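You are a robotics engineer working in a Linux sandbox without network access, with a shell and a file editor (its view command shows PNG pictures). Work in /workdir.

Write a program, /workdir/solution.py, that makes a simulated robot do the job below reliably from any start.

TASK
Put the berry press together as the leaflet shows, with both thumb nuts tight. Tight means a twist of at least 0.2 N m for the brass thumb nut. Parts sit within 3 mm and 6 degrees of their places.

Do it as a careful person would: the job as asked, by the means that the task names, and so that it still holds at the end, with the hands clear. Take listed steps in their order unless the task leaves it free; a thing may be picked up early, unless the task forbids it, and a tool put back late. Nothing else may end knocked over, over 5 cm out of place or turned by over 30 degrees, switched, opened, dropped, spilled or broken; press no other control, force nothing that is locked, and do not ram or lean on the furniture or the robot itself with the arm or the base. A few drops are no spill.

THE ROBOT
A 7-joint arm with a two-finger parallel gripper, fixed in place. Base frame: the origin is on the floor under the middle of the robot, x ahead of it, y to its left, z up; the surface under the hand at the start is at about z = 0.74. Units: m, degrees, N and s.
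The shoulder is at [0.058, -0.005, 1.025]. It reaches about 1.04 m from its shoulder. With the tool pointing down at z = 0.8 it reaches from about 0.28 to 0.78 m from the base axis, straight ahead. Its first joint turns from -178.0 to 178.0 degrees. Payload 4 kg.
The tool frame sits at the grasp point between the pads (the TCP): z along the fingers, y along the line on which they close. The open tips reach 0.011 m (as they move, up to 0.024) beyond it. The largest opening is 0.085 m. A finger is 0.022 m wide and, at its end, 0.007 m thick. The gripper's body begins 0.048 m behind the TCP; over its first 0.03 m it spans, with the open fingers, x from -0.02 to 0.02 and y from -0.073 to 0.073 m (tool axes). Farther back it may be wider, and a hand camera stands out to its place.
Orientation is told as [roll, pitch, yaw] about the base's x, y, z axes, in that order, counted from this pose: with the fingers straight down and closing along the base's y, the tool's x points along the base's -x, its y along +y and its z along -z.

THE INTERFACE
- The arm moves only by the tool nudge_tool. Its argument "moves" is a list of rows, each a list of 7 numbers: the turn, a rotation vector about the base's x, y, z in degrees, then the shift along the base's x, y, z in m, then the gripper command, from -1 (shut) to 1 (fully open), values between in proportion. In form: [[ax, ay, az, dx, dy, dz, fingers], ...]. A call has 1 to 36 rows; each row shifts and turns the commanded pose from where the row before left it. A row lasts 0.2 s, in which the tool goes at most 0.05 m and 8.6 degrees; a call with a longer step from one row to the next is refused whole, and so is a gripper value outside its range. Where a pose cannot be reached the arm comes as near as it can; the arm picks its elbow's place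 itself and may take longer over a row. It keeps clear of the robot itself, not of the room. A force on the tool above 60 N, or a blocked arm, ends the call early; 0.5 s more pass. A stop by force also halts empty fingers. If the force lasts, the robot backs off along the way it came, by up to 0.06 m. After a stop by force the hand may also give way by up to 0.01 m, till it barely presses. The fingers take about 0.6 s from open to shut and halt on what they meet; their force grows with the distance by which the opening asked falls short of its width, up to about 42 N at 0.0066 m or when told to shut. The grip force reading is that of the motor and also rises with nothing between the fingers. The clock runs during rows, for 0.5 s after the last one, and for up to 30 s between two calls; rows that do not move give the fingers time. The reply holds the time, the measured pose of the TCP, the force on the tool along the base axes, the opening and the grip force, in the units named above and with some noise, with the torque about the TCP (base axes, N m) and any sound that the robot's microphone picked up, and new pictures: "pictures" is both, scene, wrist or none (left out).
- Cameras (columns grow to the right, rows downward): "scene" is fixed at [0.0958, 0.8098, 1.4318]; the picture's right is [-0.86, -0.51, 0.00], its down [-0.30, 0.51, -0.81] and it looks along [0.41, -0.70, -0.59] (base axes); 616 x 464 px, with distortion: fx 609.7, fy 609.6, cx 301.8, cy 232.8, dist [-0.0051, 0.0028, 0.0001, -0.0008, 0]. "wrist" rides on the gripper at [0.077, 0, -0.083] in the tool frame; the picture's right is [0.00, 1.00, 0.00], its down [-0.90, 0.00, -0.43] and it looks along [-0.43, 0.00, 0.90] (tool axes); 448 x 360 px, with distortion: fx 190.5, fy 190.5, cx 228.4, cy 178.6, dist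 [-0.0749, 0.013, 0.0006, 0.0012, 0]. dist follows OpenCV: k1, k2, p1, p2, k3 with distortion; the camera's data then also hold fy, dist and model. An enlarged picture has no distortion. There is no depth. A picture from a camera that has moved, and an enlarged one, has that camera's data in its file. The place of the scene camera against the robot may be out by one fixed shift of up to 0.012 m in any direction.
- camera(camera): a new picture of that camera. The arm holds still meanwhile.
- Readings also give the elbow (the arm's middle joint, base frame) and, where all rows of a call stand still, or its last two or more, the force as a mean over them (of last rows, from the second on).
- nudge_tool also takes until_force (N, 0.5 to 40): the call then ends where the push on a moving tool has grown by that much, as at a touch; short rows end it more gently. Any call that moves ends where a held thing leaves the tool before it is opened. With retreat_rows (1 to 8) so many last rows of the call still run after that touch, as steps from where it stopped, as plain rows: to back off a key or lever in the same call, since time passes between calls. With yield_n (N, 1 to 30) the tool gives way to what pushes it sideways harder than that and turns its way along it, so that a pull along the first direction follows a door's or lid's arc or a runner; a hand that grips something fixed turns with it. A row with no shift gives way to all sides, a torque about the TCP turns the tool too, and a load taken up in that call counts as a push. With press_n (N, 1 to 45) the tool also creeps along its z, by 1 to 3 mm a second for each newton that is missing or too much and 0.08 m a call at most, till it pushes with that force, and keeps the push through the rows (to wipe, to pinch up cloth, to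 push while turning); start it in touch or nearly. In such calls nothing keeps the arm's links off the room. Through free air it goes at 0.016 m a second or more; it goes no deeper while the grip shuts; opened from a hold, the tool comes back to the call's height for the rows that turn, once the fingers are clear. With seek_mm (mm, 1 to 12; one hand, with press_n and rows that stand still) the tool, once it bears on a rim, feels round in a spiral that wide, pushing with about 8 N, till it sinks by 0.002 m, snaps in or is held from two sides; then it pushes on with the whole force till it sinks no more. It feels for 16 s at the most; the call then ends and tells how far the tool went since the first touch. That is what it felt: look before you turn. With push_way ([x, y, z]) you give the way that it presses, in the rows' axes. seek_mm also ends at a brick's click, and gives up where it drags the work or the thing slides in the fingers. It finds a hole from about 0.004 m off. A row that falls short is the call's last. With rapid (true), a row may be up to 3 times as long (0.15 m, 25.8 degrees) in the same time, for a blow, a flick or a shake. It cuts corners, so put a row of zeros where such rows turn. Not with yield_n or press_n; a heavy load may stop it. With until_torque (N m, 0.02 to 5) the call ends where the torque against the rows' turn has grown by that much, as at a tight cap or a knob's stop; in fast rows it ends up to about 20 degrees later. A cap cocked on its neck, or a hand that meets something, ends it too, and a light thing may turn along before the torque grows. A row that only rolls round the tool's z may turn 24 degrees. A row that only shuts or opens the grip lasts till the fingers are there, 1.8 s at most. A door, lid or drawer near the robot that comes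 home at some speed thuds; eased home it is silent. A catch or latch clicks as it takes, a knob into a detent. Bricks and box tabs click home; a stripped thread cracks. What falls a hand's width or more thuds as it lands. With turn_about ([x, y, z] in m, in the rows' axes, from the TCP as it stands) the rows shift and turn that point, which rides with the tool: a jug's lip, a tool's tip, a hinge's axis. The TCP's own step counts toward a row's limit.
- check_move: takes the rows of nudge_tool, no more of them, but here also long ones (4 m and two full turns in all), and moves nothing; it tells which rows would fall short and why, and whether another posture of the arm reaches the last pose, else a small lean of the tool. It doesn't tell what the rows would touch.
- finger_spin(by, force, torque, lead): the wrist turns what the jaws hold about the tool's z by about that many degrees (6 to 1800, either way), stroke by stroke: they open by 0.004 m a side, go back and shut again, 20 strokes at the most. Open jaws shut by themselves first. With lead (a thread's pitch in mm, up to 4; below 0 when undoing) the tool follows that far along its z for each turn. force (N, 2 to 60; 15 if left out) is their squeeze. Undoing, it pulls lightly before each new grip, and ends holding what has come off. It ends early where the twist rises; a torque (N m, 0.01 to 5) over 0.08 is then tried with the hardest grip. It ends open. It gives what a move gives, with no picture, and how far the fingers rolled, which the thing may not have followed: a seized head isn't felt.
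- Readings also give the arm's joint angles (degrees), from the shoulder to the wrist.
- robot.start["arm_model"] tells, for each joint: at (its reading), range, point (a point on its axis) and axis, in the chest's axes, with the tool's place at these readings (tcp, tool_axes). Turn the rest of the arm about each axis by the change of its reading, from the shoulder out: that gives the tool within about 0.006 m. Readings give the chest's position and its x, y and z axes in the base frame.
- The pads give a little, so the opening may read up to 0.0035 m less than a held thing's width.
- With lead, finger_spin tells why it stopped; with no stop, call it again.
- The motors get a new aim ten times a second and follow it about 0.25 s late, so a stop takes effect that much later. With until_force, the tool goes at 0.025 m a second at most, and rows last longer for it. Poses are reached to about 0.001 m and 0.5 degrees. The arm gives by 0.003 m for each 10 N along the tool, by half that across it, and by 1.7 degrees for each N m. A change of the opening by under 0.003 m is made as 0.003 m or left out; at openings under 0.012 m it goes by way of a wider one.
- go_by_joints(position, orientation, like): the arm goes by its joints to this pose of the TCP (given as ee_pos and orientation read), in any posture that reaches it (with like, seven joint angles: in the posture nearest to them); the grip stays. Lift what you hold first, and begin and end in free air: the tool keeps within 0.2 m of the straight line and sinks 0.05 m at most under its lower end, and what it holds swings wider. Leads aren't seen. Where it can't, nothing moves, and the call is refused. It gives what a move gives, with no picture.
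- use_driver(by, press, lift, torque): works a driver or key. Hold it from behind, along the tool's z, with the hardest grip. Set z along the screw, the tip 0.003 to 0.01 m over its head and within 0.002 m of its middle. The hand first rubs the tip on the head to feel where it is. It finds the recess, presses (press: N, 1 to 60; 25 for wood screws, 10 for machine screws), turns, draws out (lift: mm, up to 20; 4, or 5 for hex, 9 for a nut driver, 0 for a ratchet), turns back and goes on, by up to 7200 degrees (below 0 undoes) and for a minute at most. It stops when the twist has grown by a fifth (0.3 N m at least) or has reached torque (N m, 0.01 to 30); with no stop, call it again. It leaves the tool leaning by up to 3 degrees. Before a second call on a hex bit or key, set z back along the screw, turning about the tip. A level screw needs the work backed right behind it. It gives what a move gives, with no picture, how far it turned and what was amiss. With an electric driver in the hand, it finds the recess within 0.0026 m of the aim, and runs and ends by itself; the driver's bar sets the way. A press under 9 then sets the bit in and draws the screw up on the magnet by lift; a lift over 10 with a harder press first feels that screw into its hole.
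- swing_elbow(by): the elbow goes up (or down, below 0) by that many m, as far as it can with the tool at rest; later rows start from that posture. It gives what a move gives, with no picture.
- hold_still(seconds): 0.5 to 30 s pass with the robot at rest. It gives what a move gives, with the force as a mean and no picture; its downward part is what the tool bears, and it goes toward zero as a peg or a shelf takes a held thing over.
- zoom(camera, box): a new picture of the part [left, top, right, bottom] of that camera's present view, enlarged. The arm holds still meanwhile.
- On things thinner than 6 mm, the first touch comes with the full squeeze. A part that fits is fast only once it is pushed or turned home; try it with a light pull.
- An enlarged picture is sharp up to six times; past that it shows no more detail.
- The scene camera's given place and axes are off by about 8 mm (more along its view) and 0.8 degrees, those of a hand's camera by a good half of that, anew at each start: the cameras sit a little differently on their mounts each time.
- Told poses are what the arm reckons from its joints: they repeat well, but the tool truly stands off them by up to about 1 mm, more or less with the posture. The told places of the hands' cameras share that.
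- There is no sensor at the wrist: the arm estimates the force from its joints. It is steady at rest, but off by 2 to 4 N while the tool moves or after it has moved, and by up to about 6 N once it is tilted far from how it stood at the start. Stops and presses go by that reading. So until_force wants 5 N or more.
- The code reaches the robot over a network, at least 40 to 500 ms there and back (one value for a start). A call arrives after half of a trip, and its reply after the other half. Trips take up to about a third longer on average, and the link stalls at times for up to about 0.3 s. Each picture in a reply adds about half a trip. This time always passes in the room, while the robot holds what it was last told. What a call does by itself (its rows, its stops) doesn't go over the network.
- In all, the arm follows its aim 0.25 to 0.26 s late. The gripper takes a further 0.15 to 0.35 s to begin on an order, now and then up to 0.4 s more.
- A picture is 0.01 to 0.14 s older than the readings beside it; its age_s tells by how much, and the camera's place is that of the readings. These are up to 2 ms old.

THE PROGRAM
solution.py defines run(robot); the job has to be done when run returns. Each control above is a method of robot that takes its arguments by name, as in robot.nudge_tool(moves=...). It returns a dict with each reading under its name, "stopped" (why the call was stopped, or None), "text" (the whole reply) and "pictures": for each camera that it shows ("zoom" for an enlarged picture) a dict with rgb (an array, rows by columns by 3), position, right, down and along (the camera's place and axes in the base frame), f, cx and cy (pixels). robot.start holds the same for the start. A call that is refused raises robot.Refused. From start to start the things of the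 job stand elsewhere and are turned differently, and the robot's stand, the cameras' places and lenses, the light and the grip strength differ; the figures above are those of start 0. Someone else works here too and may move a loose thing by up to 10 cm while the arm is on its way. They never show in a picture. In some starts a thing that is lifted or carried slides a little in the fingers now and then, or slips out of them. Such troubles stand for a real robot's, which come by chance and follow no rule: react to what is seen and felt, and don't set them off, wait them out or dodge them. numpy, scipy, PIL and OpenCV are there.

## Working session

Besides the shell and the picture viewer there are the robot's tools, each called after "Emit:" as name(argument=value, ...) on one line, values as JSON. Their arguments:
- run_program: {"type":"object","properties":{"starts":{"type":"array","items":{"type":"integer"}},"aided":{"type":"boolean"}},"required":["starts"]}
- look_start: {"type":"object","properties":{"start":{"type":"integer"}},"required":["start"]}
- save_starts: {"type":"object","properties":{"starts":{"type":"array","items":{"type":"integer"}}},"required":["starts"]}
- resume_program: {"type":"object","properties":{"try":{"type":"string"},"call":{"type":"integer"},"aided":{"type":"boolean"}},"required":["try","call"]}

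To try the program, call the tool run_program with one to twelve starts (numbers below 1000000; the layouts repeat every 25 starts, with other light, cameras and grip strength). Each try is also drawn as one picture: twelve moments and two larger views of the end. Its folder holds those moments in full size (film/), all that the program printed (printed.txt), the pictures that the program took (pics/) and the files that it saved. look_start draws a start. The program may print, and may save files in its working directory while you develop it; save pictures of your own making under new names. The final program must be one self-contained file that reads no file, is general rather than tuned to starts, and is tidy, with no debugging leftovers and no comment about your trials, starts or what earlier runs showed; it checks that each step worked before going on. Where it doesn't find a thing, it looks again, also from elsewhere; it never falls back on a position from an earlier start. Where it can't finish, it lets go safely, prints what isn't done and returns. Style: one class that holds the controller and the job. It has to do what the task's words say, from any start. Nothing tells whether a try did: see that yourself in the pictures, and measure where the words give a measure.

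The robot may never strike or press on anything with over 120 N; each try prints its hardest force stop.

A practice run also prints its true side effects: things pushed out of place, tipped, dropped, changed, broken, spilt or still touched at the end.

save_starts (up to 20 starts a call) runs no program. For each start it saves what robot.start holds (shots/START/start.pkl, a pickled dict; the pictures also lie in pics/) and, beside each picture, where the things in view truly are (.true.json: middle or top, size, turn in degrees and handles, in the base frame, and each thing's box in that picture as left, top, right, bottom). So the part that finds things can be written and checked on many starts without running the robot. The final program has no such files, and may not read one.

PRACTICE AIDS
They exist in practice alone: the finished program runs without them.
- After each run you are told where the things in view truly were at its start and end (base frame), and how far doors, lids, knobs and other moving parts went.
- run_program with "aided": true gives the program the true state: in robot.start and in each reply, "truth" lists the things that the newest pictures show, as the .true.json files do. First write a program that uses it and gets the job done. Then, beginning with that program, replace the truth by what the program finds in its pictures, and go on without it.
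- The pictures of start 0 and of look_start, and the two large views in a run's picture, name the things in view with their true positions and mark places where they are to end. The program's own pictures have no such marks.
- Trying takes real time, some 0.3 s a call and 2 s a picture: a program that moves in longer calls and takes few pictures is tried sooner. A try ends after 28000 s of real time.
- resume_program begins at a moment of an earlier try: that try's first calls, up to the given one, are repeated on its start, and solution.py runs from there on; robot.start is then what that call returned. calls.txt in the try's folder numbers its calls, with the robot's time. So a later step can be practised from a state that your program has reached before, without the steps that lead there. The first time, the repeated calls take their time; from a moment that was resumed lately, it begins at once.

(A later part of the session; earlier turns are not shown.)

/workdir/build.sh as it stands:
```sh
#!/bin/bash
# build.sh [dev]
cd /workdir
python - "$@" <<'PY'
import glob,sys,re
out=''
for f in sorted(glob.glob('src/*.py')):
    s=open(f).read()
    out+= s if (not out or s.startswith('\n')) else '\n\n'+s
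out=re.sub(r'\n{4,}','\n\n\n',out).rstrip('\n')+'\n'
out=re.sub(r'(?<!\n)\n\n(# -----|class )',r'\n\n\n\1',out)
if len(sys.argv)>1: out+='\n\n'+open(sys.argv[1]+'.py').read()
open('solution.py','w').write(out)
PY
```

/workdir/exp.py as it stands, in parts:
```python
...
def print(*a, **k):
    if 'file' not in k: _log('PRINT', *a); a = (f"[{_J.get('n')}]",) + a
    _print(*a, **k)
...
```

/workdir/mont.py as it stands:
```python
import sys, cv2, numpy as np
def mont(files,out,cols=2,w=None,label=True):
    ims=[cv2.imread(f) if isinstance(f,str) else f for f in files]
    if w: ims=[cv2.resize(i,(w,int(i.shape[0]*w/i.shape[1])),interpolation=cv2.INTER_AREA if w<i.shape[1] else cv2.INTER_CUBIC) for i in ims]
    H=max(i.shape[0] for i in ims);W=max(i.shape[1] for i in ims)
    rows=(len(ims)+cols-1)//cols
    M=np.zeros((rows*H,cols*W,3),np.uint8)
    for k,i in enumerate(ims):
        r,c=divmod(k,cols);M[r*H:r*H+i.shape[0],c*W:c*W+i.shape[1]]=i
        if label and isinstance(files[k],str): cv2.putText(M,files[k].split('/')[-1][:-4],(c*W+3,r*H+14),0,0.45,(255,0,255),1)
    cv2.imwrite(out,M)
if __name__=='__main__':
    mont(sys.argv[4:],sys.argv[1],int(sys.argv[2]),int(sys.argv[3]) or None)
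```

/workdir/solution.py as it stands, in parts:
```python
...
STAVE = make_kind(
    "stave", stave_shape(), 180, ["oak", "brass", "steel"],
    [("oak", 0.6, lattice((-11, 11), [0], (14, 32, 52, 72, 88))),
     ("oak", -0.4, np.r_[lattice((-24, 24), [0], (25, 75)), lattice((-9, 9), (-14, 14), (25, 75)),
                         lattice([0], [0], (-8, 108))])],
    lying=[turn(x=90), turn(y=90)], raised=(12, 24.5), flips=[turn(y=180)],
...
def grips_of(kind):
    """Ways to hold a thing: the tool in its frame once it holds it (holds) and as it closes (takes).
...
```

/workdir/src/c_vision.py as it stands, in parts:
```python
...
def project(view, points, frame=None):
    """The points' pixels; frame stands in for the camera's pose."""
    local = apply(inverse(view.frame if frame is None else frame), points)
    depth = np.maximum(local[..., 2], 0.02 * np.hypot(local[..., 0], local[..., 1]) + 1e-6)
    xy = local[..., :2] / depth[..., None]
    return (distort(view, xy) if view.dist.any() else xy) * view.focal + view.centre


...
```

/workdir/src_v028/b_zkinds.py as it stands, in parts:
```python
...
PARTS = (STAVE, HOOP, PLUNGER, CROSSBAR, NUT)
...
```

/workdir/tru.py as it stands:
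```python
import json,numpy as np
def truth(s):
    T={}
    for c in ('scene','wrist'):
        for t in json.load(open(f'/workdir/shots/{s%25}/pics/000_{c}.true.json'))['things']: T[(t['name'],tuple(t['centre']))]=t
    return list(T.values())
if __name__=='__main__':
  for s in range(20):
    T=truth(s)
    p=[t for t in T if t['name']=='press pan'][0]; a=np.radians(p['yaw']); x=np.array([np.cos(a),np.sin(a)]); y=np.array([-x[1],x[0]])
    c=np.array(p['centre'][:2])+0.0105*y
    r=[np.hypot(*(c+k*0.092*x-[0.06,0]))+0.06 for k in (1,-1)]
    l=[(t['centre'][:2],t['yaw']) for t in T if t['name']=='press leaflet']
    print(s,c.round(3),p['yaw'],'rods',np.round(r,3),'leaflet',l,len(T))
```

```bash
cd /workdir && timeout 500 python sim.py 0 7 && python - <<'E'
from dbg import *
g=grips_of(STAVE); t=g.takes[10,0]
f=sum((abs(g.takes - tried) < [0.3, 0.3, 0.3, 0.012]).all((-2, -1)) for tried in [t,t])
print(f.shape,(f>0).sum(), g.costs.shape)
E
./build.sh && awk 'length>120' solution.py | wc -l && python -m pyflakes solution.py 2>&1 | head; python -c "import ast;ast.parse(open('solution.py').read())"; sed -n 1,40p solution.py; cp solution.py final_v2.py; md5sum solution.py
```

```text
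0 11s st:w34t0z85 st:w34t0z85 st:w14t0z86 st:w14t0z86 st:w14t0z91 st:w14t0z80 st:w14t15z90 st:w14t15z90 ho:w12t0z27 pl:w23t15z96 cr:w25t15z29 nu:w27t0z27 nu:w27t0z27
0
python3.13: No module named pyflakes
"""Puts the berry press together: eight staves, the hoop, the plunger, the crossbar and two thumb nuts.

Every part has a simple solid model. Parts are found by their colours in pictures of the wrist camera
and measured by fitting the model's outline to the edges there. The same models serve to choose grips
and ways that touch nothing else. Lengths are in m and angles in degrees, unless said otherwise.
"""

import functools
import itertools
from types import SimpleNamespace as Record

import cv2
import numpy as np
from scipy.optimize import least_squares
from scipy.spatial import cKDTree
from scipy.spatial.transform import Rotation

MM = 0.001
UP = np.array([0.0, 0.0, 1.0])
TOOL_DOWN = np.diag([-1.0, 1.0, -1.0])

TABLE_HEIGHT = 0.74
TABLE_DOUBT = 0.001
FULL_OPENING = 0.085
RELEASE_GAP = 0.004             # between each finger and a thing that is let go
REACH_RESERVE = 0.005           # kept from the stretched arm's length
ROLLS = (0, -8, 8, -15, 15)     # leans across the closing line that the pads can square up
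CELL = 0.003                    # of the grid on which things are sought
ROD = 0.092                     # from the pan's middle to each tie rod
NUT_LEAD = 1.25                 # mm a turn
TIGHT = 0.215                   # N m that a nut must bear
MOST_STEPS = 80
MOST_SETBACKS = 6               # while no further part is fitted


# ---------------------------------------------------------------- poses (4 x 4 matrices)

def rot(vector):
    """Rotation matrix of a rotation vector in radians."""
    return cv2.Rodrigues(np.array(vector, float))[0]
3ea184ee940e1acfa2a0c7d0b05ca3f2  solution.pyTraceback (most recent call last):
  File "/workdir/sim.py", line 48, in <module>
    for s in map(int,sys.argv[1:]): dry(s)
                                    ~~~^^^
  File "/workdir/sim.py", line 36, in dry
    j=Dry(Fake(s)); j.log=[]; j.things=[make_thing(KINDS[n],f) for n,f in pickle.load(open(f'v/things{s}.pkl','rb'))]; j.press=j.things[0]
                                                                                      ~~~~^^^^^^^^^^^^^^^^^^^^^^^^^
FileNotFoundError: [Errno 2] No such file or directory: 'v/things7.pkl'
```

```bash
cd /workdir && python - <<'E'
from dbg import *
for K in PARTS:
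    g=grips_of(K); t=g.takes[10,0]
    f=sum((abs(g.takes - tried) < [0.3, 0.3, 0.3, 0.012]).all((-2, -1)) for tried in [t,t])
    print(K.name,f.shape,(f>0).sum(), g.costs.shape, (g.costs+2*np.maximum(f-1,0)).shape)
E
```

```text
stave (4608, 5) 249 (4608, 5) (4608, 5)
hoop (7680, 5) 250 (7680, 5) (7680, 5)
plunger (8040, 5) 155 (8040, 5) (8040, 5)
crossbar (3638, 5) 120 (3638, 5) (3638, 5)
nut (3072, 5) 128 (3072, 5) (3072, 5)
```

Emit:
run_program(starts=[125,226,327,428,530])

```text
start 125: the program ran to its end; ended at 924 s after 296 calls; force stops 0; side effects: none; picture: runs/029_start125/film.png
truly, at the start (base frame, m): press pan middle [0.634, 0.082, 0.824], turned -2.0 degrees; oak stave middle [0.641, 0.457, 0.79], turned 41.0 degrees; oak stave middle [0.484, 0.133, 0.79], turned 126.0 degrees; oak stave middle [0.714, 0.226, 0.79], turned -4.0 degrees; oak stave middle [0.485, 0.324, 0.79], turned 109.0 degrees; oak stave middle [0.528, 0.488, 0.79], turned -55.0 degrees; oak stave middle [0.44, 0.314, 0.79], turned -25.0 degrees; oak stave middle [0.585, 0.465, 0.79], turned -130.0 degrees; oak stave middle [0.684, -0.042, 0.79], turned 149.0 degrees; steel hoop middle [0.517, -0.218, 0.748], turned -86.0 degrees; wooden plunger middle [0.77, 0.333, 0.791], turned -59.0 degrees; crossbar middle [0.76, -0.273, 0.769], turned 1.0 degrees; brass thumb nut middle [0.468, 0.016, 0.747], turned 0.0 degrees; brass thumb nut middle [0.661, -0.137, 0.747], turned 17.0 degrees; stave stand middle [0.55, 0.329, 0.752], turned -90.0 degrees
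truly, at the end (base frame, m): press pan middle [0.634, 0.082, 0.824], turned -2.0 degrees; oak stave middle [0.597, 0.13, 0.804], turned -136.0 degrees; oak stave middle [0.596, 0.055, 0.804], turned -46.0 degrees; oak stave middle [0.672, 0.128, 0.804], turned -46.0 degrees; oak stave middle [0.581, 0.092, 0.804], turned 89.0 degrees; oak stave middle [0.633, 0.038, 0.804], turned 179.0 degrees; oak stave middle [0.67, 0.053, 0.804], turned 43.0 degrees; oak stave middle [0.635, 0.144, 0.804], turned 179.0 degrees; oak stave middle [0.687, 0.09, 0.804], turned 88.0 degrees; steel hoop middle [0.635, 0.092, 0.844], turned -1.0 degrees; wooden plunger middle [0.634, 0.091, 0.829], turned -64.0 degrees; crossbar middle [0.634, 0.091, 0.915], turned -1.0 degrees; brass thumb nut middle [0.542, 0.094, 0.907], turned 10.0 degrees; brass thumb nut middle [0.726, 0.089, 0.907], turned 28.0 degrees; stave stand middle [0.55, 0.329, 0.752], turned -90.0 degrees; press leaflet middle [0.893, 0.022, 0.873], turned -95.0 degrees
Setback: the hoop slipped out of the fingers.
The press is together and both nuts are tight.

start 226: the program ran to its end; ended at 947 s after 281 calls; force stops 0; side effects: none; picture: runs/029_start226/film.png
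truly, at the start (base frame, m): press pan middle [0.433, -0.5, 0.824], turned -139.0 degrees; oak stave middle [0.643, -0.349, 0.79], turned -100.0 degrees; oak stave middle [0.578, -0.171, 0.79], turned 128.0 degrees; oak stave middle [0.518, -0.194, 0.79], turned 5.0 degrees; oak stave middle [0.661, -0.289, 0.79], turned -72.0 degrees; oak stave middle [0.672, -0.159, 0.79], turned 59.0 degrees; oak stave middle [0.585, -0.534, 0.79], turned -90.0 degrees; oak stave middle [0.713, -0.265, 0.79], turned 48.0 degrees; oak stave middle [0.281, -0.435, 0.79], turned 121.0 degrees; steel hoop middle [0.223, -0.689, 0.748], turned 127.0 degrees; wooden plunger middle [0.41, -0.266, 0.791], turned -142.0 degrees; crossbar middle [0.359, -0.824, 0.769], turned 114.0 degrees; brass thumb nut middle [0.097, -0.65, 0.747], turned -144.0 degrees; brass thumb nut middle [0.239, -0.841, 0.747], turned 116.0 degrees
truly, at the end (base frame, m): press pan middle [0.433, -0.5, 0.824], turned -139.0 degrees; oak stave middle [0.479, -0.473, 0.804], turned -50.0 degrees; oak stave middle [0.492, -0.512, 0.804], turned 86.0 degrees; oak stave middle [0.435, -0.56, 0.804], turned -4.0 degrees; oak stave middle [0.399, -0.542, 0.804], turned 130.0 degrees; oak stave middle [0.443, -0.455, 0.804], turned -5.0 degrees; oak stave middle [0.405, -0.467, 0.804], turned -139.0 degrees; oak stave middle [0.386, -0.504, 0.804], turned -94.0 degrees; oak stave middle [0.474, -0.547, 0.804], turned 41.0 degrees; steel hoop middle [0.438, -0.508, 0.844], turned -140.0 degrees; wooden plunger middle [0.439, -0.507, 0.829], turned -167.0 degrees; crossbar middle [0.439, -0.507, 0.915], turned 41.0 degrees; brass thumb nut middle [0.369, -0.567, 0.907], turned -125.0 degrees; brass thumb nut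 middle [0.509, -0.448, 0.907], turned 160.0 degrees; stave stand middle [0.586, -0.262, 0.752], turned -135.0 degrees; press leaflet middle [0.673, -0.704, 0.873], turned -128.0 degrees
The press is together and both nuts are tight.

start 327: the program ran to its end; ended at 1075 s after 350 calls; force stops 0; side effects: none; picture: runs/029_start327/film.png
truly, at the start (base frame, m): press pan middle [0.605, -0.03, 0.824], turned -89.0 degrees; oak stave middle [0.732, 0.081, 0.79], turned -45.0 degrees; oak stave middle [0.49, 0.203, 0.79], turned 79.0 degrees; oak stave middle [0.536, 0.06, 0.757], turned 88.0 degrees; oak stave middle [0.707, 0.298, 0.79], turned -130.0 degrees; oak stave middle [0.492, 0.379, 0.79], turned 102.0 degrees; oak stave middle [0.471, 0.156, 0.79], turned 163.0 degrees; oak stave middle [0.425, 0.088, 0.79], turned 119.0 degrees; oak stave middle [0.665, 0.319, 0.79], turned 92.0 degrees; steel hoop middle [0.457, -0.263, 0.748], turned 152.0 degrees; wooden plunger middle [0.719, 0.186, 0.791], turned 23.0 degrees; crossbar middle [0.728, -0.369, 0.769], turned -53.0 degrees; brass thumb nut middle [0.412, -0.419, 0.747], turned -44.0 degrees; brass thumb nut middle [0.685, -0.516, 0.747], turned -116.0 degrees; stave stand middle [0.572, 0.239, 0.752], turned -94.0 degrees
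truly, at the end (base frame, m): press pan middle [0.605, -0.03, 0.824], turned -89.0 degrees; oak stave middle [0.616, -0.083, 0.804], turned -179.0 degrees; oak stave middle [0.667, -0.029, 0.804], turned -89.0 degrees; oak stave middle [0.576, 0.007, 0.804], turned -134.0 degrees; oak stave middle [0.578, -0.068, 0.804], turned 136.0 degrees; oak stave middle [0.651, 0.009, 0.804], turned -44.0 degrees; oak stave middle [0.613, 0.023, 0.804], turned -179.0 degrees; oak stave middle [0.562, -0.031, 0.804], turned -89.0 degrees; oak stave middle [0.652, -0.067, 0.804], turned 46.0 degrees; steel hoop middle [0.615, -0.03, 0.844], turned -89.0 degrees; wooden plunger middle [0.615, -0.03, 0.829], turned -3.0 degrees; crossbar middle [0.615, -0.03, 0.915], turned -89.0 degrees; brass thumb nut middle [0.616, -0.122, 0.907], turned -34.0 degrees; brass thumb nut middle [0.613, 0.062, 0.907], turned -99.0 degrees; stave stand middle [0.572, 0.239, 0.752], turned -94.0 degrees; press leaflet middle [0.918, -0.004, 0.873], turned -86.0 degrees
Setback: the stave cannot be made out in the fingers.
The press is together and both nuts are tight.

start 428: the program ran to its end; ended at 893 s after 281 calls; force stops 0; side effects: none; picture: runs/029_start428/film.png
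truly, at the start (base frame, m): press pan middle [0.679, -0.126, 0.824], turned -4.0 degrees; oak stave middle [0.474, 0.257, 0.79], turned -169.0 degrees; oak stave middle [0.645, 0.264, 0.79], turned -101.0 degrees; oak stave middle [0.471, 0.212, 0.79], turned -144.0 degrees; oak stave middle [0.426, -0.042, 0.79], turned 111.0 degrees; oak stave middle [0.482, 0.129, 0.79], turned -86.0 degrees; oak stave middle [0.504, -0.067, 0.79], turned -13.0 degrees; oak stave middle [0.459, -0.148, 0.79], turned -54.0 degrees; oak stave middle [0.445, 0.086, 0.79], turned 178.0 degrees; steel hoop middle [0.422, -0.319, 0.748], turned -160.0 degrees; wooden plunger middle [0.695, 0.08, 0.791], turned 62.0 degrees; crossbar middle [0.732, -0.413, 0.769], turned -64.0 degrees; brass thumb nut middle [0.525, -0.466, 0.747], turned -45.0 degrees; brass thumb nut middle [0.534, -0.534, 0.747], turned -92.0 degrees; stave stand middle [0.55, 0.179, 0.752], turned -90.0 degrees
truly, at the end (base frame, m): press pan middle [0.646, -0.122, 0.824], turned -4.0 degrees; oak stave middle [0.611, -0.073, 0.804], turned -139.0 degrees; oak stave middle [0.65, -0.06, 0.804], turned 177.0 degrees; oak stave middle [0.606, -0.147, 0.804], turned 131.0 degrees; oak stave middle [0.699, -0.116, 0.804], turned 86.0 degrees; oak stave middle [0.642, -0.166, 0.804], turned 176.0 degrees; oak stave middle [0.593, -0.109, 0.804], turned -94.0 degrees; oak stave middle [0.681, -0.152, 0.804], turned 41.0 degrees; oak stave middle [0.686, -0.078, 0.804], turned 131.0 degrees; steel hoop middle [0.647, -0.113, 0.844], turned 176.0 degrees; wooden plunger middle [0.646, -0.113, 0.829], turned 61.0 degrees; crossbar middle [0.646, -0.112, 0.915], turned -4.0 degrees; brass thumb nut middle [0.738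, -0.119, 0.907], turned -27.0 degrees; brass thumb nut middle [0.554, -0.107, 0.907], turned -90.0 degrees; stave stand middle [0.55, 0.179, 0.752], turned -90.0 degrees; press leaflet middle [0.939, -0.03, 0.873], turned -90.0 degrees
The press is together and both nuts are tight.

start 530: the program ran to its end; ended at 1629 s after 549 calls; force stops 0; side effects: none; picture: runs/029_start530/film.png
truly, at the start (base frame, m): press pan middle [0.556, -0.064, 0.824], turned -177.0 degrees; oak stave middle [0.65, 0.07, 0.79], turned -31.0 degrees; oak stave middle [0.583, 0.349, 0.747], turned -49.0 degrees; oak stave middle [0.767, 0.116, 0.79], turned -166.0 degrees; oak stave middle [0.466, 0.129, 0.79], turned 11.0 degrees; oak stave middle [0.46, 0.297, 0.79], turned 109.0 degrees; oak stave middle [0.437, 0.197, 0.79], turned 157.0 degrees; oak stave middle [0.725, -0.013, 0.79], turned -130.0 degrees; oak stave middle [0.63, 0.113, 0.79], turned 151.0 degrees; steel hoop middle [0.424, -0.374, 0.748], turned 170.0 degrees; wooden plunger middle [0.698, 0.224, 0.791], turned 99.0 degrees; crossbar middle [0.709, -0.345, 0.769], turned 8.0 degrees; brass thumb nut middle [0.711, -0.261, 0.747], turned -4.0 degrees; brass thumb nut middle [0.625, -0.435, 0.747], turned -69.0 degrees
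truly, at the end (base frame, m): press pan middle [0.556, -0.064, 0.824], turned -177.0 degrees; oak stave middle [0.554, -0.02, 0.804], turned -177.0 degrees; oak stave middle [0.521, -0.113, 0.804], turned 138.0 degrees; oak stave middle [0.592, -0.034, 0.804], turned 138.0 degrees; oak stave middle [0.504, -0.077, 0.804], turned -87.0 degrees; oak stave middle [0.596, -0.109, 0.804], turned 48.0 degrees; oak stave middle [0.61, -0.071, 0.804], turned 93.0 degrees; oak stave middle [0.559, -0.126, 0.804], turned -178.0 degrees; oak stave middle [0.517, -0.038, 0.804], turned -132.0 degrees; steel hoop middle [0.556, -0.073, 0.844], turned -177.0 degrees; wooden plunger middle [0.556, -0.073, 0.829], turned 77.0 degrees; crossbar middle [0.557, -0.073, 0.915], turned 3.0 degrees; brass thumb nut middle [0.648, -0.069, 0.907], turned 1.0 degrees; brass thumb nut middle [0.465, -0.078, 0.907], turned -66.0 degrees; stave stand middle [0.55, 0.179, 0.752], turned -90.0 degrees
Setback: the stave slipped out of the fingers.
Setback: the stave did not stay where it was set down.
Setback: the fingers did not close squarely on the stave.
Setback: the stave slipped out of the fingers.
Setback: the nut slipped out of the fingers.
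The press is together and both nuts are tight.
```

View /workdir/runs/029_start530/film.png

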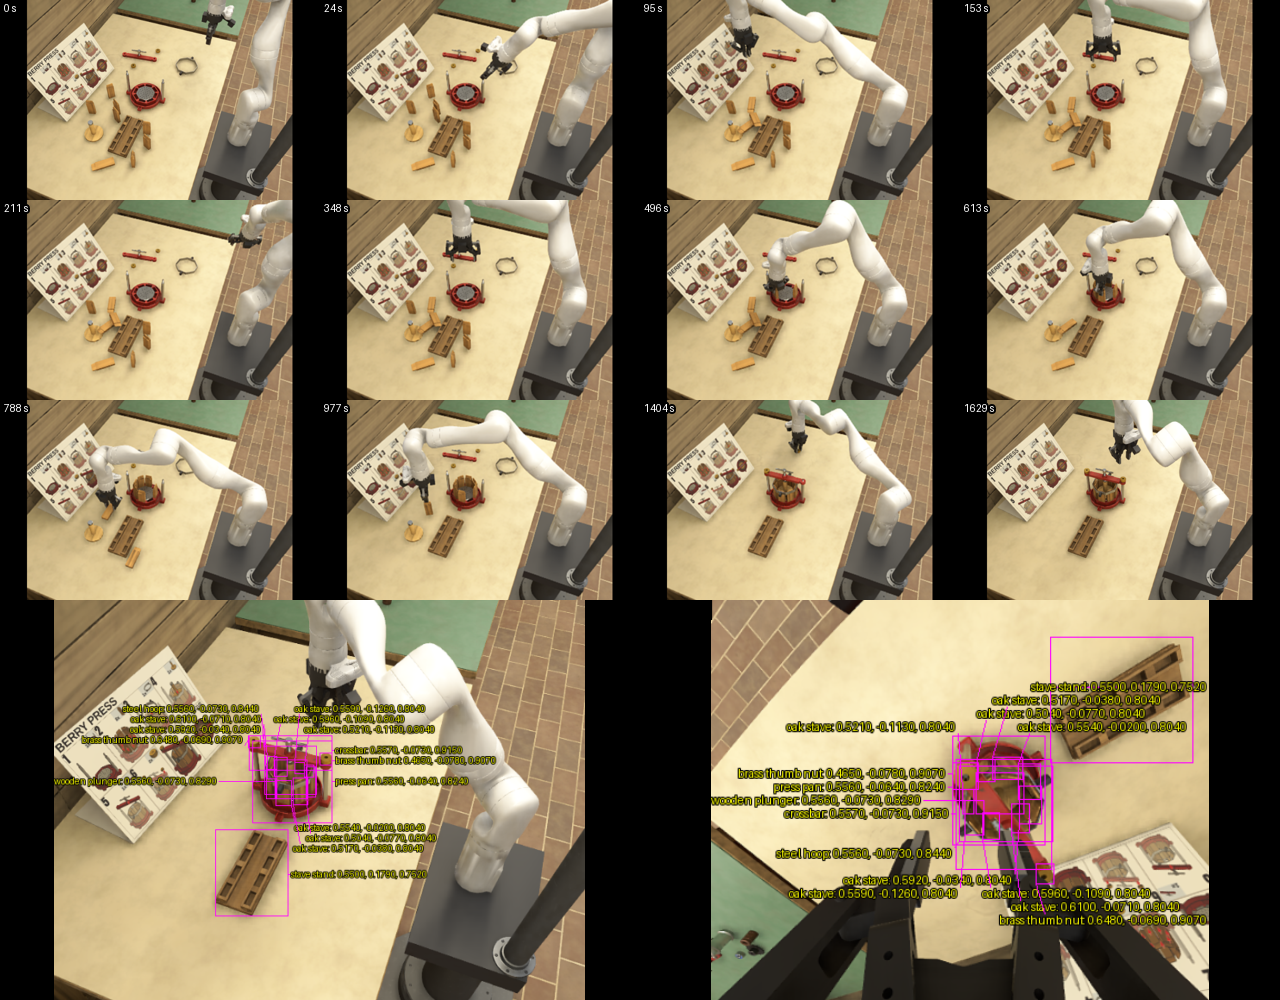

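```bash
cd /workdir && ls runs/029_start530 runs/029_start530/film && grep -n "go_by_joints\|finger_spin" runs/029_start530/calls.txt | cut -c1-260 | head -40
```

```text
runs/029_start530:
calls.txt
film
film.png
pics
printed.txt
solution.py

runs/029_start530/film:
00_0s.png
01_24s.png
02_95s.png
03_153s.png
04_211s.png
05_348s.png
06_496s.png
07_613s.png
08_788s.png
09_977s.png
10_1404s.png
11_1629s.png
1:1 7.2 s go_by_joints
40:40 98.4 s go_by_joints
64:64 178.6 s go_by_joints
96:96 285.9 s go_by_joints
264:264 657.0 s go_by_joints
291:291 724.0 s go_by_joints
372:372 905.9 s go_by_joints
484:484 1143.5 s finger_spin
490:490 1202.8 s finger_spin
491:491 1261.2 s finger_spin
492:492 1314.9 s finger_spin
493:493 1333.2 s finger_spin
504:504 1356.1 s go_by_joints
537:537 1441.6 s finger_spin
543:543 1501.1 s finger_spin
544:544 1560.5 s finger_spin
545:545 1613.4 s finger_spin
546:546 1624.0 s finger_spin
```

Emit:
run_program(starts=[631,733,835,939,1041,1142,1246])

```text
start 631: the program ran to its end; ended at 1102 s after 368 calls; force stops 0; side effects: none; picture: runs/030_start631/film.png
truly, at the start (base frame, m): press pan middle [0.589, -0.08, 0.824], turned 8.0 degrees; oak stave middle [0.611, 0.314, 0.79], turned 57.0 degrees; oak stave middle [0.479, 0.245, 0.79], turned -137.0 degrees; oak stave middle [0.426, 0.283, 0.79], turned -33.0 degrees; oak stave middle [0.538, 0.3, 0.79], turned 173.0 degrees; oak stave middle [0.695, 0.084, 0.79], turned -7.0 degrees; oak stave middle [0.481, 0.13, 0.79], turned -136.0 degrees; oak stave middle [0.428, 0.127, 0.79], turned -147.0 degrees; oak stave middle [0.436, -0.003, 0.79], turned -123.0 degrees; steel hoop middle [0.458, -0.312, 0.748], turned -135.0 degrees; wooden plunger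 middle [0.716, 0.161, 0.791], turned 80.0 degrees; crossbar middle [0.707, -0.47, 0.769], turned -130.0 degrees; brass thumb nut middle [0.636, -0.237, 0.747], turned 143.0 degrees; brass thumb nut middle [0.699, -0.222, 0.747], turned 73.0 degrees; stave stand middle [0.55, 0.179, 0.752], turned -90.0 degrees
truly, at the end (base frame, m): press pan middle [0.589, -0.08, 0.824], turned 8.0 degrees; oak stave middle [0.556, -0.113, 0.804], turned -37.0 degrees; oak stave middle [0.62, -0.029, 0.804], turned 143.0 degrees; oak stave middle [0.58, -0.019, 0.804], turned 8.0 degrees; oak stave middle [0.596, -0.123, 0.804], turned -172.0 degrees; oak stave middle [0.546, -0.039, 0.804], turned -127.0 degrees; oak stave middle [0.536, -0.079, 0.804], turned -82.0 degrees; oak stave middle [0.63, -0.103, 0.804], turned -127.0 degrees; oak stave middle [0.641, -0.063, 0.804], turned -82.0 degrees; steel hoop middle [0.588, -0.071, 0.844], turned -172.0 degrees; wooden plunger middle [0.587, -0.07, 0.829], turned 47.0 degrees; crossbar middle [0.589, -0.071, 0.915], turned -172.0 degrees; brass thumb nut middle [0.497, -0.084, 0.907], turned 135.0 degrees; brass thumb nut middle [0.679, -0.058, 0.907], turned 74.0 degrees; stave stand middle [0.55, 0.179, 0.752], turned -90.0 degrees
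Setback: the stave slipped out of the fingers.
Setback: the stave slipped out of the fingers.
The press is together and both nuts are tight.

start 733: the program ran to its end; ended at 930 s after 294 calls; force stops 0; side effects: none; picture: runs/030_start733/film.png
truly, at the start (base frame, m): press pan middle [0.695, 0.043, 0.824], turned -92.0 degrees; oak stave middle [0.421, 0.154, 0.79], turned -133.0 degrees; oak stave middle [0.526, 0.499, 0.79], turned -16.0 degrees; oak stave middle [0.742, 0.314, 0.79], turned -64.0 degrees; oak stave middle [0.454, 0.229, 0.747], turned -68.0 degrees; oak stave middle [0.426, 0.345, 0.79], turned -83.0 degrees; oak stave middle [0.455, 0.411, 0.79], turned -60.0 degrees; oak stave middle [0.561, 0.176, 0.79], turned -70.0 degrees; oak stave middle [0.523, 0.098, 0.79], turned 155.0 degrees; steel hoop middle [0.452, -0.065, 0.748], turned 155.0 degrees; wooden plunger middle [0.71, 0.431, 0.791], turned 25.0 degrees; crossbar middle [0.723, -0.282, 0.769], turned 174.0 degrees; brass thumb nut middle [0.503, -0.331, 0.747], turned 14.0 degrees; brass thumb nut middle [0.303, -0.149, 0.747], turned 7.0 degrees; stave stand middle [0.567, 0.358, 0.752], turned -88.0 degrees
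truly, at the end (base frame, m): press pan middle [0.695, 0.043, 0.824], turned -93.0 degrees; oak stave middle [0.757, 0.039, 0.804], turned -93.0 degrees; oak stave middle [0.669, 0.081, 0.804], turned 43.0 degrees; oak stave middle [0.666, 0.007, 0.804], turned -48.0 degrees; oak stave middle [0.652, 0.044, 0.804], turned -92.0 degrees; oak stave middle [0.744, 0.078, 0.804], turned 132.0 degrees; oak stave middle [0.741, 0.003, 0.804], turned -138.0 degrees; oak stave middle [0.707, 0.095, 0.804], turned -3.0 degrees; oak stave middle [0.702, -0.011, 0.804], turned 177.0 degrees; steel hoop middle [0.705, 0.042, 0.844], turned 87.0 degrees; wooden plunger middle [0.704, 0.043, 0.829], turned -3.0 degrees; crossbar middle [0.704, 0.042, 0.915], turned -93.0 degrees; brass thumb nut middle [0.7, -0.05, 0.907], turned 34.0 degrees; brass thumb nut middle [0.709, 0.134, 0.907], turned 36.0 degrees; press leaflet middle [0.939, 0.098, 0.873], turned -91.0 degrees
The press is together and both nuts are tight.

start 835: the program ran to its end; ended at 1069 s after 340 calls; force stops 0; side effects: none; picture: runs/030_start835/film.png
truly, at the start (base frame, m): press pan middle [0.714, -0.02, 0.824], turned 5.0 degrees; oak stave middle [0.477, 0.104, 0.79], turned -86.0 degrees; oak stave middle [0.494, 0.274, 0.757], turned -133.0 degrees; oak stave middle [0.738, 0.318, 0.747], turned -118.0 degrees; oak stave middle [0.5, -0.023, 0.79], turned -93.0 degrees; oak stave middle [0.528, 0.182, 0.79], turned 115.0 degrees; oak stave middle [0.476, 0.324, 0.79], turned 168.0 degrees; oak stave middle [0.522, 0.129, 0.79], turned -125.0 degrees; oak stave middle [0.691, 0.42, 0.79], turned 131.0 degrees; steel hoop middle [0.479, -0.222, 0.748], turned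 117.0 degrees; wooden plunger middle [0.759, 0.179, 0.791], turned -121.0 degrees; crossbar middle [0.714, -0.183, 0.769], turned -1.0 degrees; brass thumb nut middle [0.63, -0.267, 0.747], turned -106.0 degrees; brass thumb nut middle [0.621, -0.412, 0.747], turned 27.0 degrees; stave stand middle [0.612, 0.273, 0.752], turned -89.0 degrees
truly, at the end (base frame, m): press pan middle [0.66, -0.023, 0.824], turned 5.0 degrees; oak stave middle [0.712, -0.008, 0.804], turned -85.0 degrees; oak stave middle [0.625, -0.054, 0.804], turned -39.0 degrees; oak stave middle [0.618, 0.02, 0.804], turned -130.0 degrees; oak stave middle [0.664, -0.066, 0.804], turned -174.0 degrees; oak stave middle [0.693, 0.027, 0.804], turned 141.0 degrees; oak stave middle [0.606, -0.019, 0.804], turned 95.0 degrees; oak stave middle [0.7, -0.047, 0.804], turned -130.0 degrees; oak stave middle [0.654, 0.039, 0.804], turned -174.0 degrees; steel hoop middle [0.659, -0.014, 0.844], turned 5.0 degrees; wooden plunger middle [0.659, -0.013, 0.829], turned -126.0 degrees; crossbar middle [0.66, -0.014, 0.915], turned 5.0 degrees; brass thumb nut middle [0.751, -0.005, 0.907], turned -70.0 degrees; brass thumb nut middle [0.568, -0.022, 0.907], turned 47.0 degrees; stave stand middle [0.612, 0.273, 0.752], turned -89.0 degrees; press leaflet middle [0.957, -0.01, 0.873], turned -87.0 degrees
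Setback: the plunger is no longer where it was.
The press is together and both nuts are tight.

start 939: the program ran to its end; ended at 869 s after 267 calls; force stops 0; side effects: none; picture: runs/030_start939/film.png
truly, at the start (base frame, m): press pan middle [0.621, 0.084, 0.824], turned -5.0 degrees; oak stave middle [0.52, 0.27, 0.802], turned 81.0 degrees; oak stave middle [0.63, 0.396, 0.79], turned -156.0 degrees; oak stave middle [0.443, 0.366, 0.79], turned -115.0 degrees; oak stave middle [0.566, 0.478, 0.79], turned -78.0 degrees; oak stave middle [0.787, 0.192, 0.79], turned 69.0 degrees; oak stave middle [0.464, 0.134, 0.79], turned 73.0 degrees; oak stave middle [0.474, 0.354, 0.79], turned 86.0 degrees; oak stave middle [0.714, 0.358, 0.79], turned -42.0 degrees; steel hoop middle [0.368, -0.08, 0.748], turned -68.0 degrees; wooden plunger middle [0.672, 0.264, 0.791], turned -70.0 degrees; crossbar middle [0.694, -0.272, 0.769], turned -111.0 degrees; brass thumb nut middle [0.578, -0.25, 0.747], turned -31.0 degrees; brass thumb nut middle [0.671, -0.077, 0.747], turned -4.0 degrees; stave stand middle [0.532, 0.322, 0.752], turned -94.0 degrees
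truly, at the end (base frame, m): press pan middle [0.621, 0.084, 0.824], turned -5.0 degrees; oak stave middle [0.674, 0.089, 0.804], turned 85.0 degrees; oak stave middle [0.662, 0.128, 0.804], turned 130.0 degrees; oak stave middle [0.656, 0.053, 0.804], turned -140.0 degrees; oak stave middle [0.626, 0.146, 0.804], turned 175.0 degrees; oak stave middle [0.617, 0.041, 0.804], turned -5.0 degrees; oak stave middle [0.587, 0.134, 0.804], turned 40.0 degrees; oak stave middle [0.569, 0.098, 0.804], turned 85.0 degrees; oak stave middle [0.581, 0.059, 0.804], turned -50.0 degrees; steel hoop middle [0.621, 0.094, 0.844], turned -5.0 degrees; wooden plunger middle [0.621, 0.094, 0.829], turned -71.0 degrees; crossbar middle [0.622, 0.093, 0.915], turned -5.0 degrees; brass thumb nut middle [0.53, 0.101, 0.907], turned 3.0 degrees; brass thumb nut middle [0.713, 0.086, 0.907], turned -10.0 degrees; stave stand middle [0.532, 0.322, 0.752], turned -94.0 degrees
The press is together and both nuts are tight.

start 1041: the program ran to its end; ended at 1038 s after 468 calls; force stops 0; side effects: none; picture: runs/030_start1041/film.png
truly, at the start (base frame, m): press pan middle [0.475, -0.107, 0.824], turned 61.0 degrees; oak stave middle [0.459, 0.308, 0.79], turned -144.0 degrees; oak stave middle [0.64, 0.247, 0.79], turned 144.0 degrees; oak stave middle [0.486, 0.174, 0.79], turned 80.0 degrees; oak stave middle [0.491, 0.058, 0.79], turned 17.0 degrees; oak stave middle [0.598, 0.31, 0.79], turned -96.0 degrees; oak stave middle [0.419, 0.229, 0.747], turned 95.0 degrees; oak stave middle [0.464, 0.1, 0.79], turned -4.0 degrees; oak stave middle [0.438, 0.174, 0.79], turned 126.0 degrees; steel hoop middle [0.45, -0.353, 0.748], turned 75.0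 degrees; wooden plunger middle [0.691, 0.013, 0.791], turned -164.0 degrees; crossbar middle [0.775, -0.455, 0.769], turned -168.0 degrees; brass thumb nut middle [0.714, -0.221, 0.747], turned 159.0 degrees; brass thumb nut middle [0.691, -0.349, 0.747], turned -146.0 degrees
truly, at the end (base frame, m): press pan middle [0.475, -0.107, 0.824], turned 61.0 degrees; oak stave middle [0.481, -0.153, 0.804], turned -164.0 degrees; oak stave middle [0.452, -0.052, 0.804], turned -164.0 degrees; oak stave middle [0.491, -0.056, 0.804], turned 151.0 degrees; oak stave middle [0.517, -0.088, 0.804], turned -74.0 degrees; oak stave middle [0.421, -0.077, 0.804], turned -119.0 degrees; oak stave middle [0.416, -0.117, 0.804], turned 106.0 degrees; oak stave middle [0.512, -0.127, 0.804], turned 61.0 degrees; oak stave middle [0.442, -0.148, 0.804], turned 151.0 degrees; steel hoop middle [0.467, -0.102, 0.844], turned 53.0 degrees; wooden plunger middle [0.466, -0.102, 0.829], turned 177.0 degrees; crossbar middle [0.631, -0.117, 0.753], turned -88.0 degrees; brass thumb nut middle [0.575, -0.102, 0.747], turned 158.0 degrees; brass thumb nut middle [0.691, -0.349, 0.747], turned -146.0 degrees
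Setback: the stave slipped out of the fingers.
Setback: the fingers did not close squarely on the stave.
Setback: the stave slipped out of the fingers.
Setback: the stave cannot be made out in the fingers.
Setback: the crossbar slipped out of the fingers.
Setback: no way was found to take the crossbar.
Setback: no way was found to take the crossbar.
Setback: no way was found to take the crossbar.
Setback: no way was found to take the crossbar.
Setback: no way was found to take the crossbar.
Not fitted: crossbar, nut, nut.

start 1142: the program ran to its end; ended at 1006 s after 293 calls; force stops 0; side effects: none; picture: runs/030_start1142/film.png
truly, at the start (base frame, m): press pan middle [0.693, -0.126, 0.824], turned -180.0 degrees; oak stave middle [0.474, -0.121, 0.79], turned 79.0 degrees; oak stave middle [0.459, 0.133, 0.79], turned -16.0 degrees; oak stave middle [0.585, 0.048, 0.802], turned -63.0 degrees; oak stave middle [0.434, 0.085, 0.79], turned 87.0 degrees; oak stave middle [0.713, 0.005, 0.79], turned 107.0 degrees; oak stave middle [0.666, 0.238, 0.79], turned 52.0 degrees; oak stave middle [0.492, 0.181, 0.79], turned 85.0 degrees; oak stave middle [0.465, -0.02, 0.79], turned -141.0 degrees; steel hoop middle [0.447, -0.328, 0.748], turned -135.0 degrees; wooden plunger middle [0.726, 0.141, 0.791], turned -25.0 degrees; crossbar middle [0.683, -0.393, 0.769], turned 79.0 degrees; brass thumb nut middle [0.707, -0.25, 0.747], turned -81.0 degrees; brass thumb nut middle [0.756, -0.278, 0.747], turned -91.0 degrees; stave stand middle [0.578, 0.09, 0.752], turned -83.0 degrees; press leaflet middle [0.943, -0.16, 0.873], turned -87.0 degrees
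truly, at the end (base frame, m): press pan middle [0.645, -0.126, 0.824], turned -180.0 degrees; oak stave middle [0.608, -0.099, 0.804], turned -135.0 degrees; oak stave middle [0.645, -0.083, 0.804], turned 0.0 degrees; oak stave middle [0.592, -0.136, 0.804], turned -90.0 degrees; oak stave middle [0.645, -0.188, 0.804], turned -1.0 degrees; oak stave middle [0.698, -0.136, 0.804], turned 90.0 degrees; oak stave middle [0.682, -0.099, 0.804], turned -45.0 degrees; oak stave middle [0.609, -0.172, 0.804], turned -45.0 degrees; oak stave middle [0.682, -0.172, 0.804], turned -135.0 degrees; steel hoop middle [0.645, -0.13, 0.847], turned 179.0 degrees; wooden plunger middle [0.645, -0.135, 0.829], turned -64.0 degrees; crossbar middle [0.644, -0.135, 0.915], turned -180.0 degrees; brass thumb nut middle [0.737, -0.135, 0.907], turned -77.0 degrees; brass thumb nut middle [0.553, -0.135, 0.907], turned -62.0 degrees; stave stand middle [0.578, 0.09, 0.752], turned -83.0 degrees; press leaflet middle [0.943, -0.16, 0.873], turned -87.0 degrees
The press is together and both nuts are tight.

start 1246: the program ran to its end; ended at 988 s after 292 calls; force stops 0; side effects: none; picture: runs/030_start1246/film.png
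truly, at the start (base frame, m): press pan middle [0.664, -0.251, 0.824], turned 174.0 degrees; oak stave middle [0.449, -0.028, 0.79], turned 169.0 degrees; oak stave middle [0.466, -0.204, 0.79], turned -77.0 degrees; oak stave middle [0.676, 0.109, 0.79], turned -46.0 degrees; oak stave middle [0.553, -0.112, 0.79], turned 166.0 degrees; oak stave middle [0.729, -0.105, 0.79], turned 151.0 degrees; oak stave middle [0.431, -0.098, 0.79], turned 168.0 degrees; oak stave middle [0.451, 0.099, 0.79], turned -63.0 degrees; oak stave middle [0.441, 0.022, 0.79], turned 122.0 degrees; steel hoop middle [0.458, -0.475, 0.748], turned 116.0 degrees; wooden plunger middle [0.689, -0.022, 0.791], turned -100.0 degrees; crossbar middle [0.702, -0.556, 0.769], turned 158.0 degrees; brass thumb nut middle [0.675, -0.459, 0.747], turned -112.0 degrees; brass thumb nut middle [0.393, -0.341, 0.747], turned -170.0 degrees
truly, at the end (base frame, m): press pan middle [0.606, -0.242, 0.824], turned 173.0 degrees; oak stave middle [0.611, -0.199, 0.804], turned 173.0 degrees; oak stave middle [0.658, -0.258, 0.804], turned -97.0 degrees; oak stave middle [0.563, -0.284, 0.804], turned -52.0 degrees; oak stave middle [0.552, -0.245, 0.804], turned 83.0 degrees; oak stave middle [0.638, -0.293, 0.804], turned -142.0 degrees; oak stave middle [0.647, -0.218, 0.804], turned 128.0 degrees; oak stave middle [0.572, -0.21, 0.804], turned 38.0 degrees; oak stave middle [0.599, -0.304, 0.804], turned 173.0 degrees; steel hoop middle [0.605, -0.251, 0.844], turned -7.0 degrees; wooden plunger middle [0.605, -0.251, 0.829], turned -118.0 degrees; crossbar middle [0.605, -0.251, 0.915], turned 173.0 degrees; brass thumb nut middle [0.514, -0.241, 0.907], turned -69.0 degrees; brass thumb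 nut middle [0.697, -0.262, 0.907], turned -146.0 degrees; stave stand middle [0.55, 0.029, 0.752], turned -90.0 degrees
The press is together and both nuts are tight.
```

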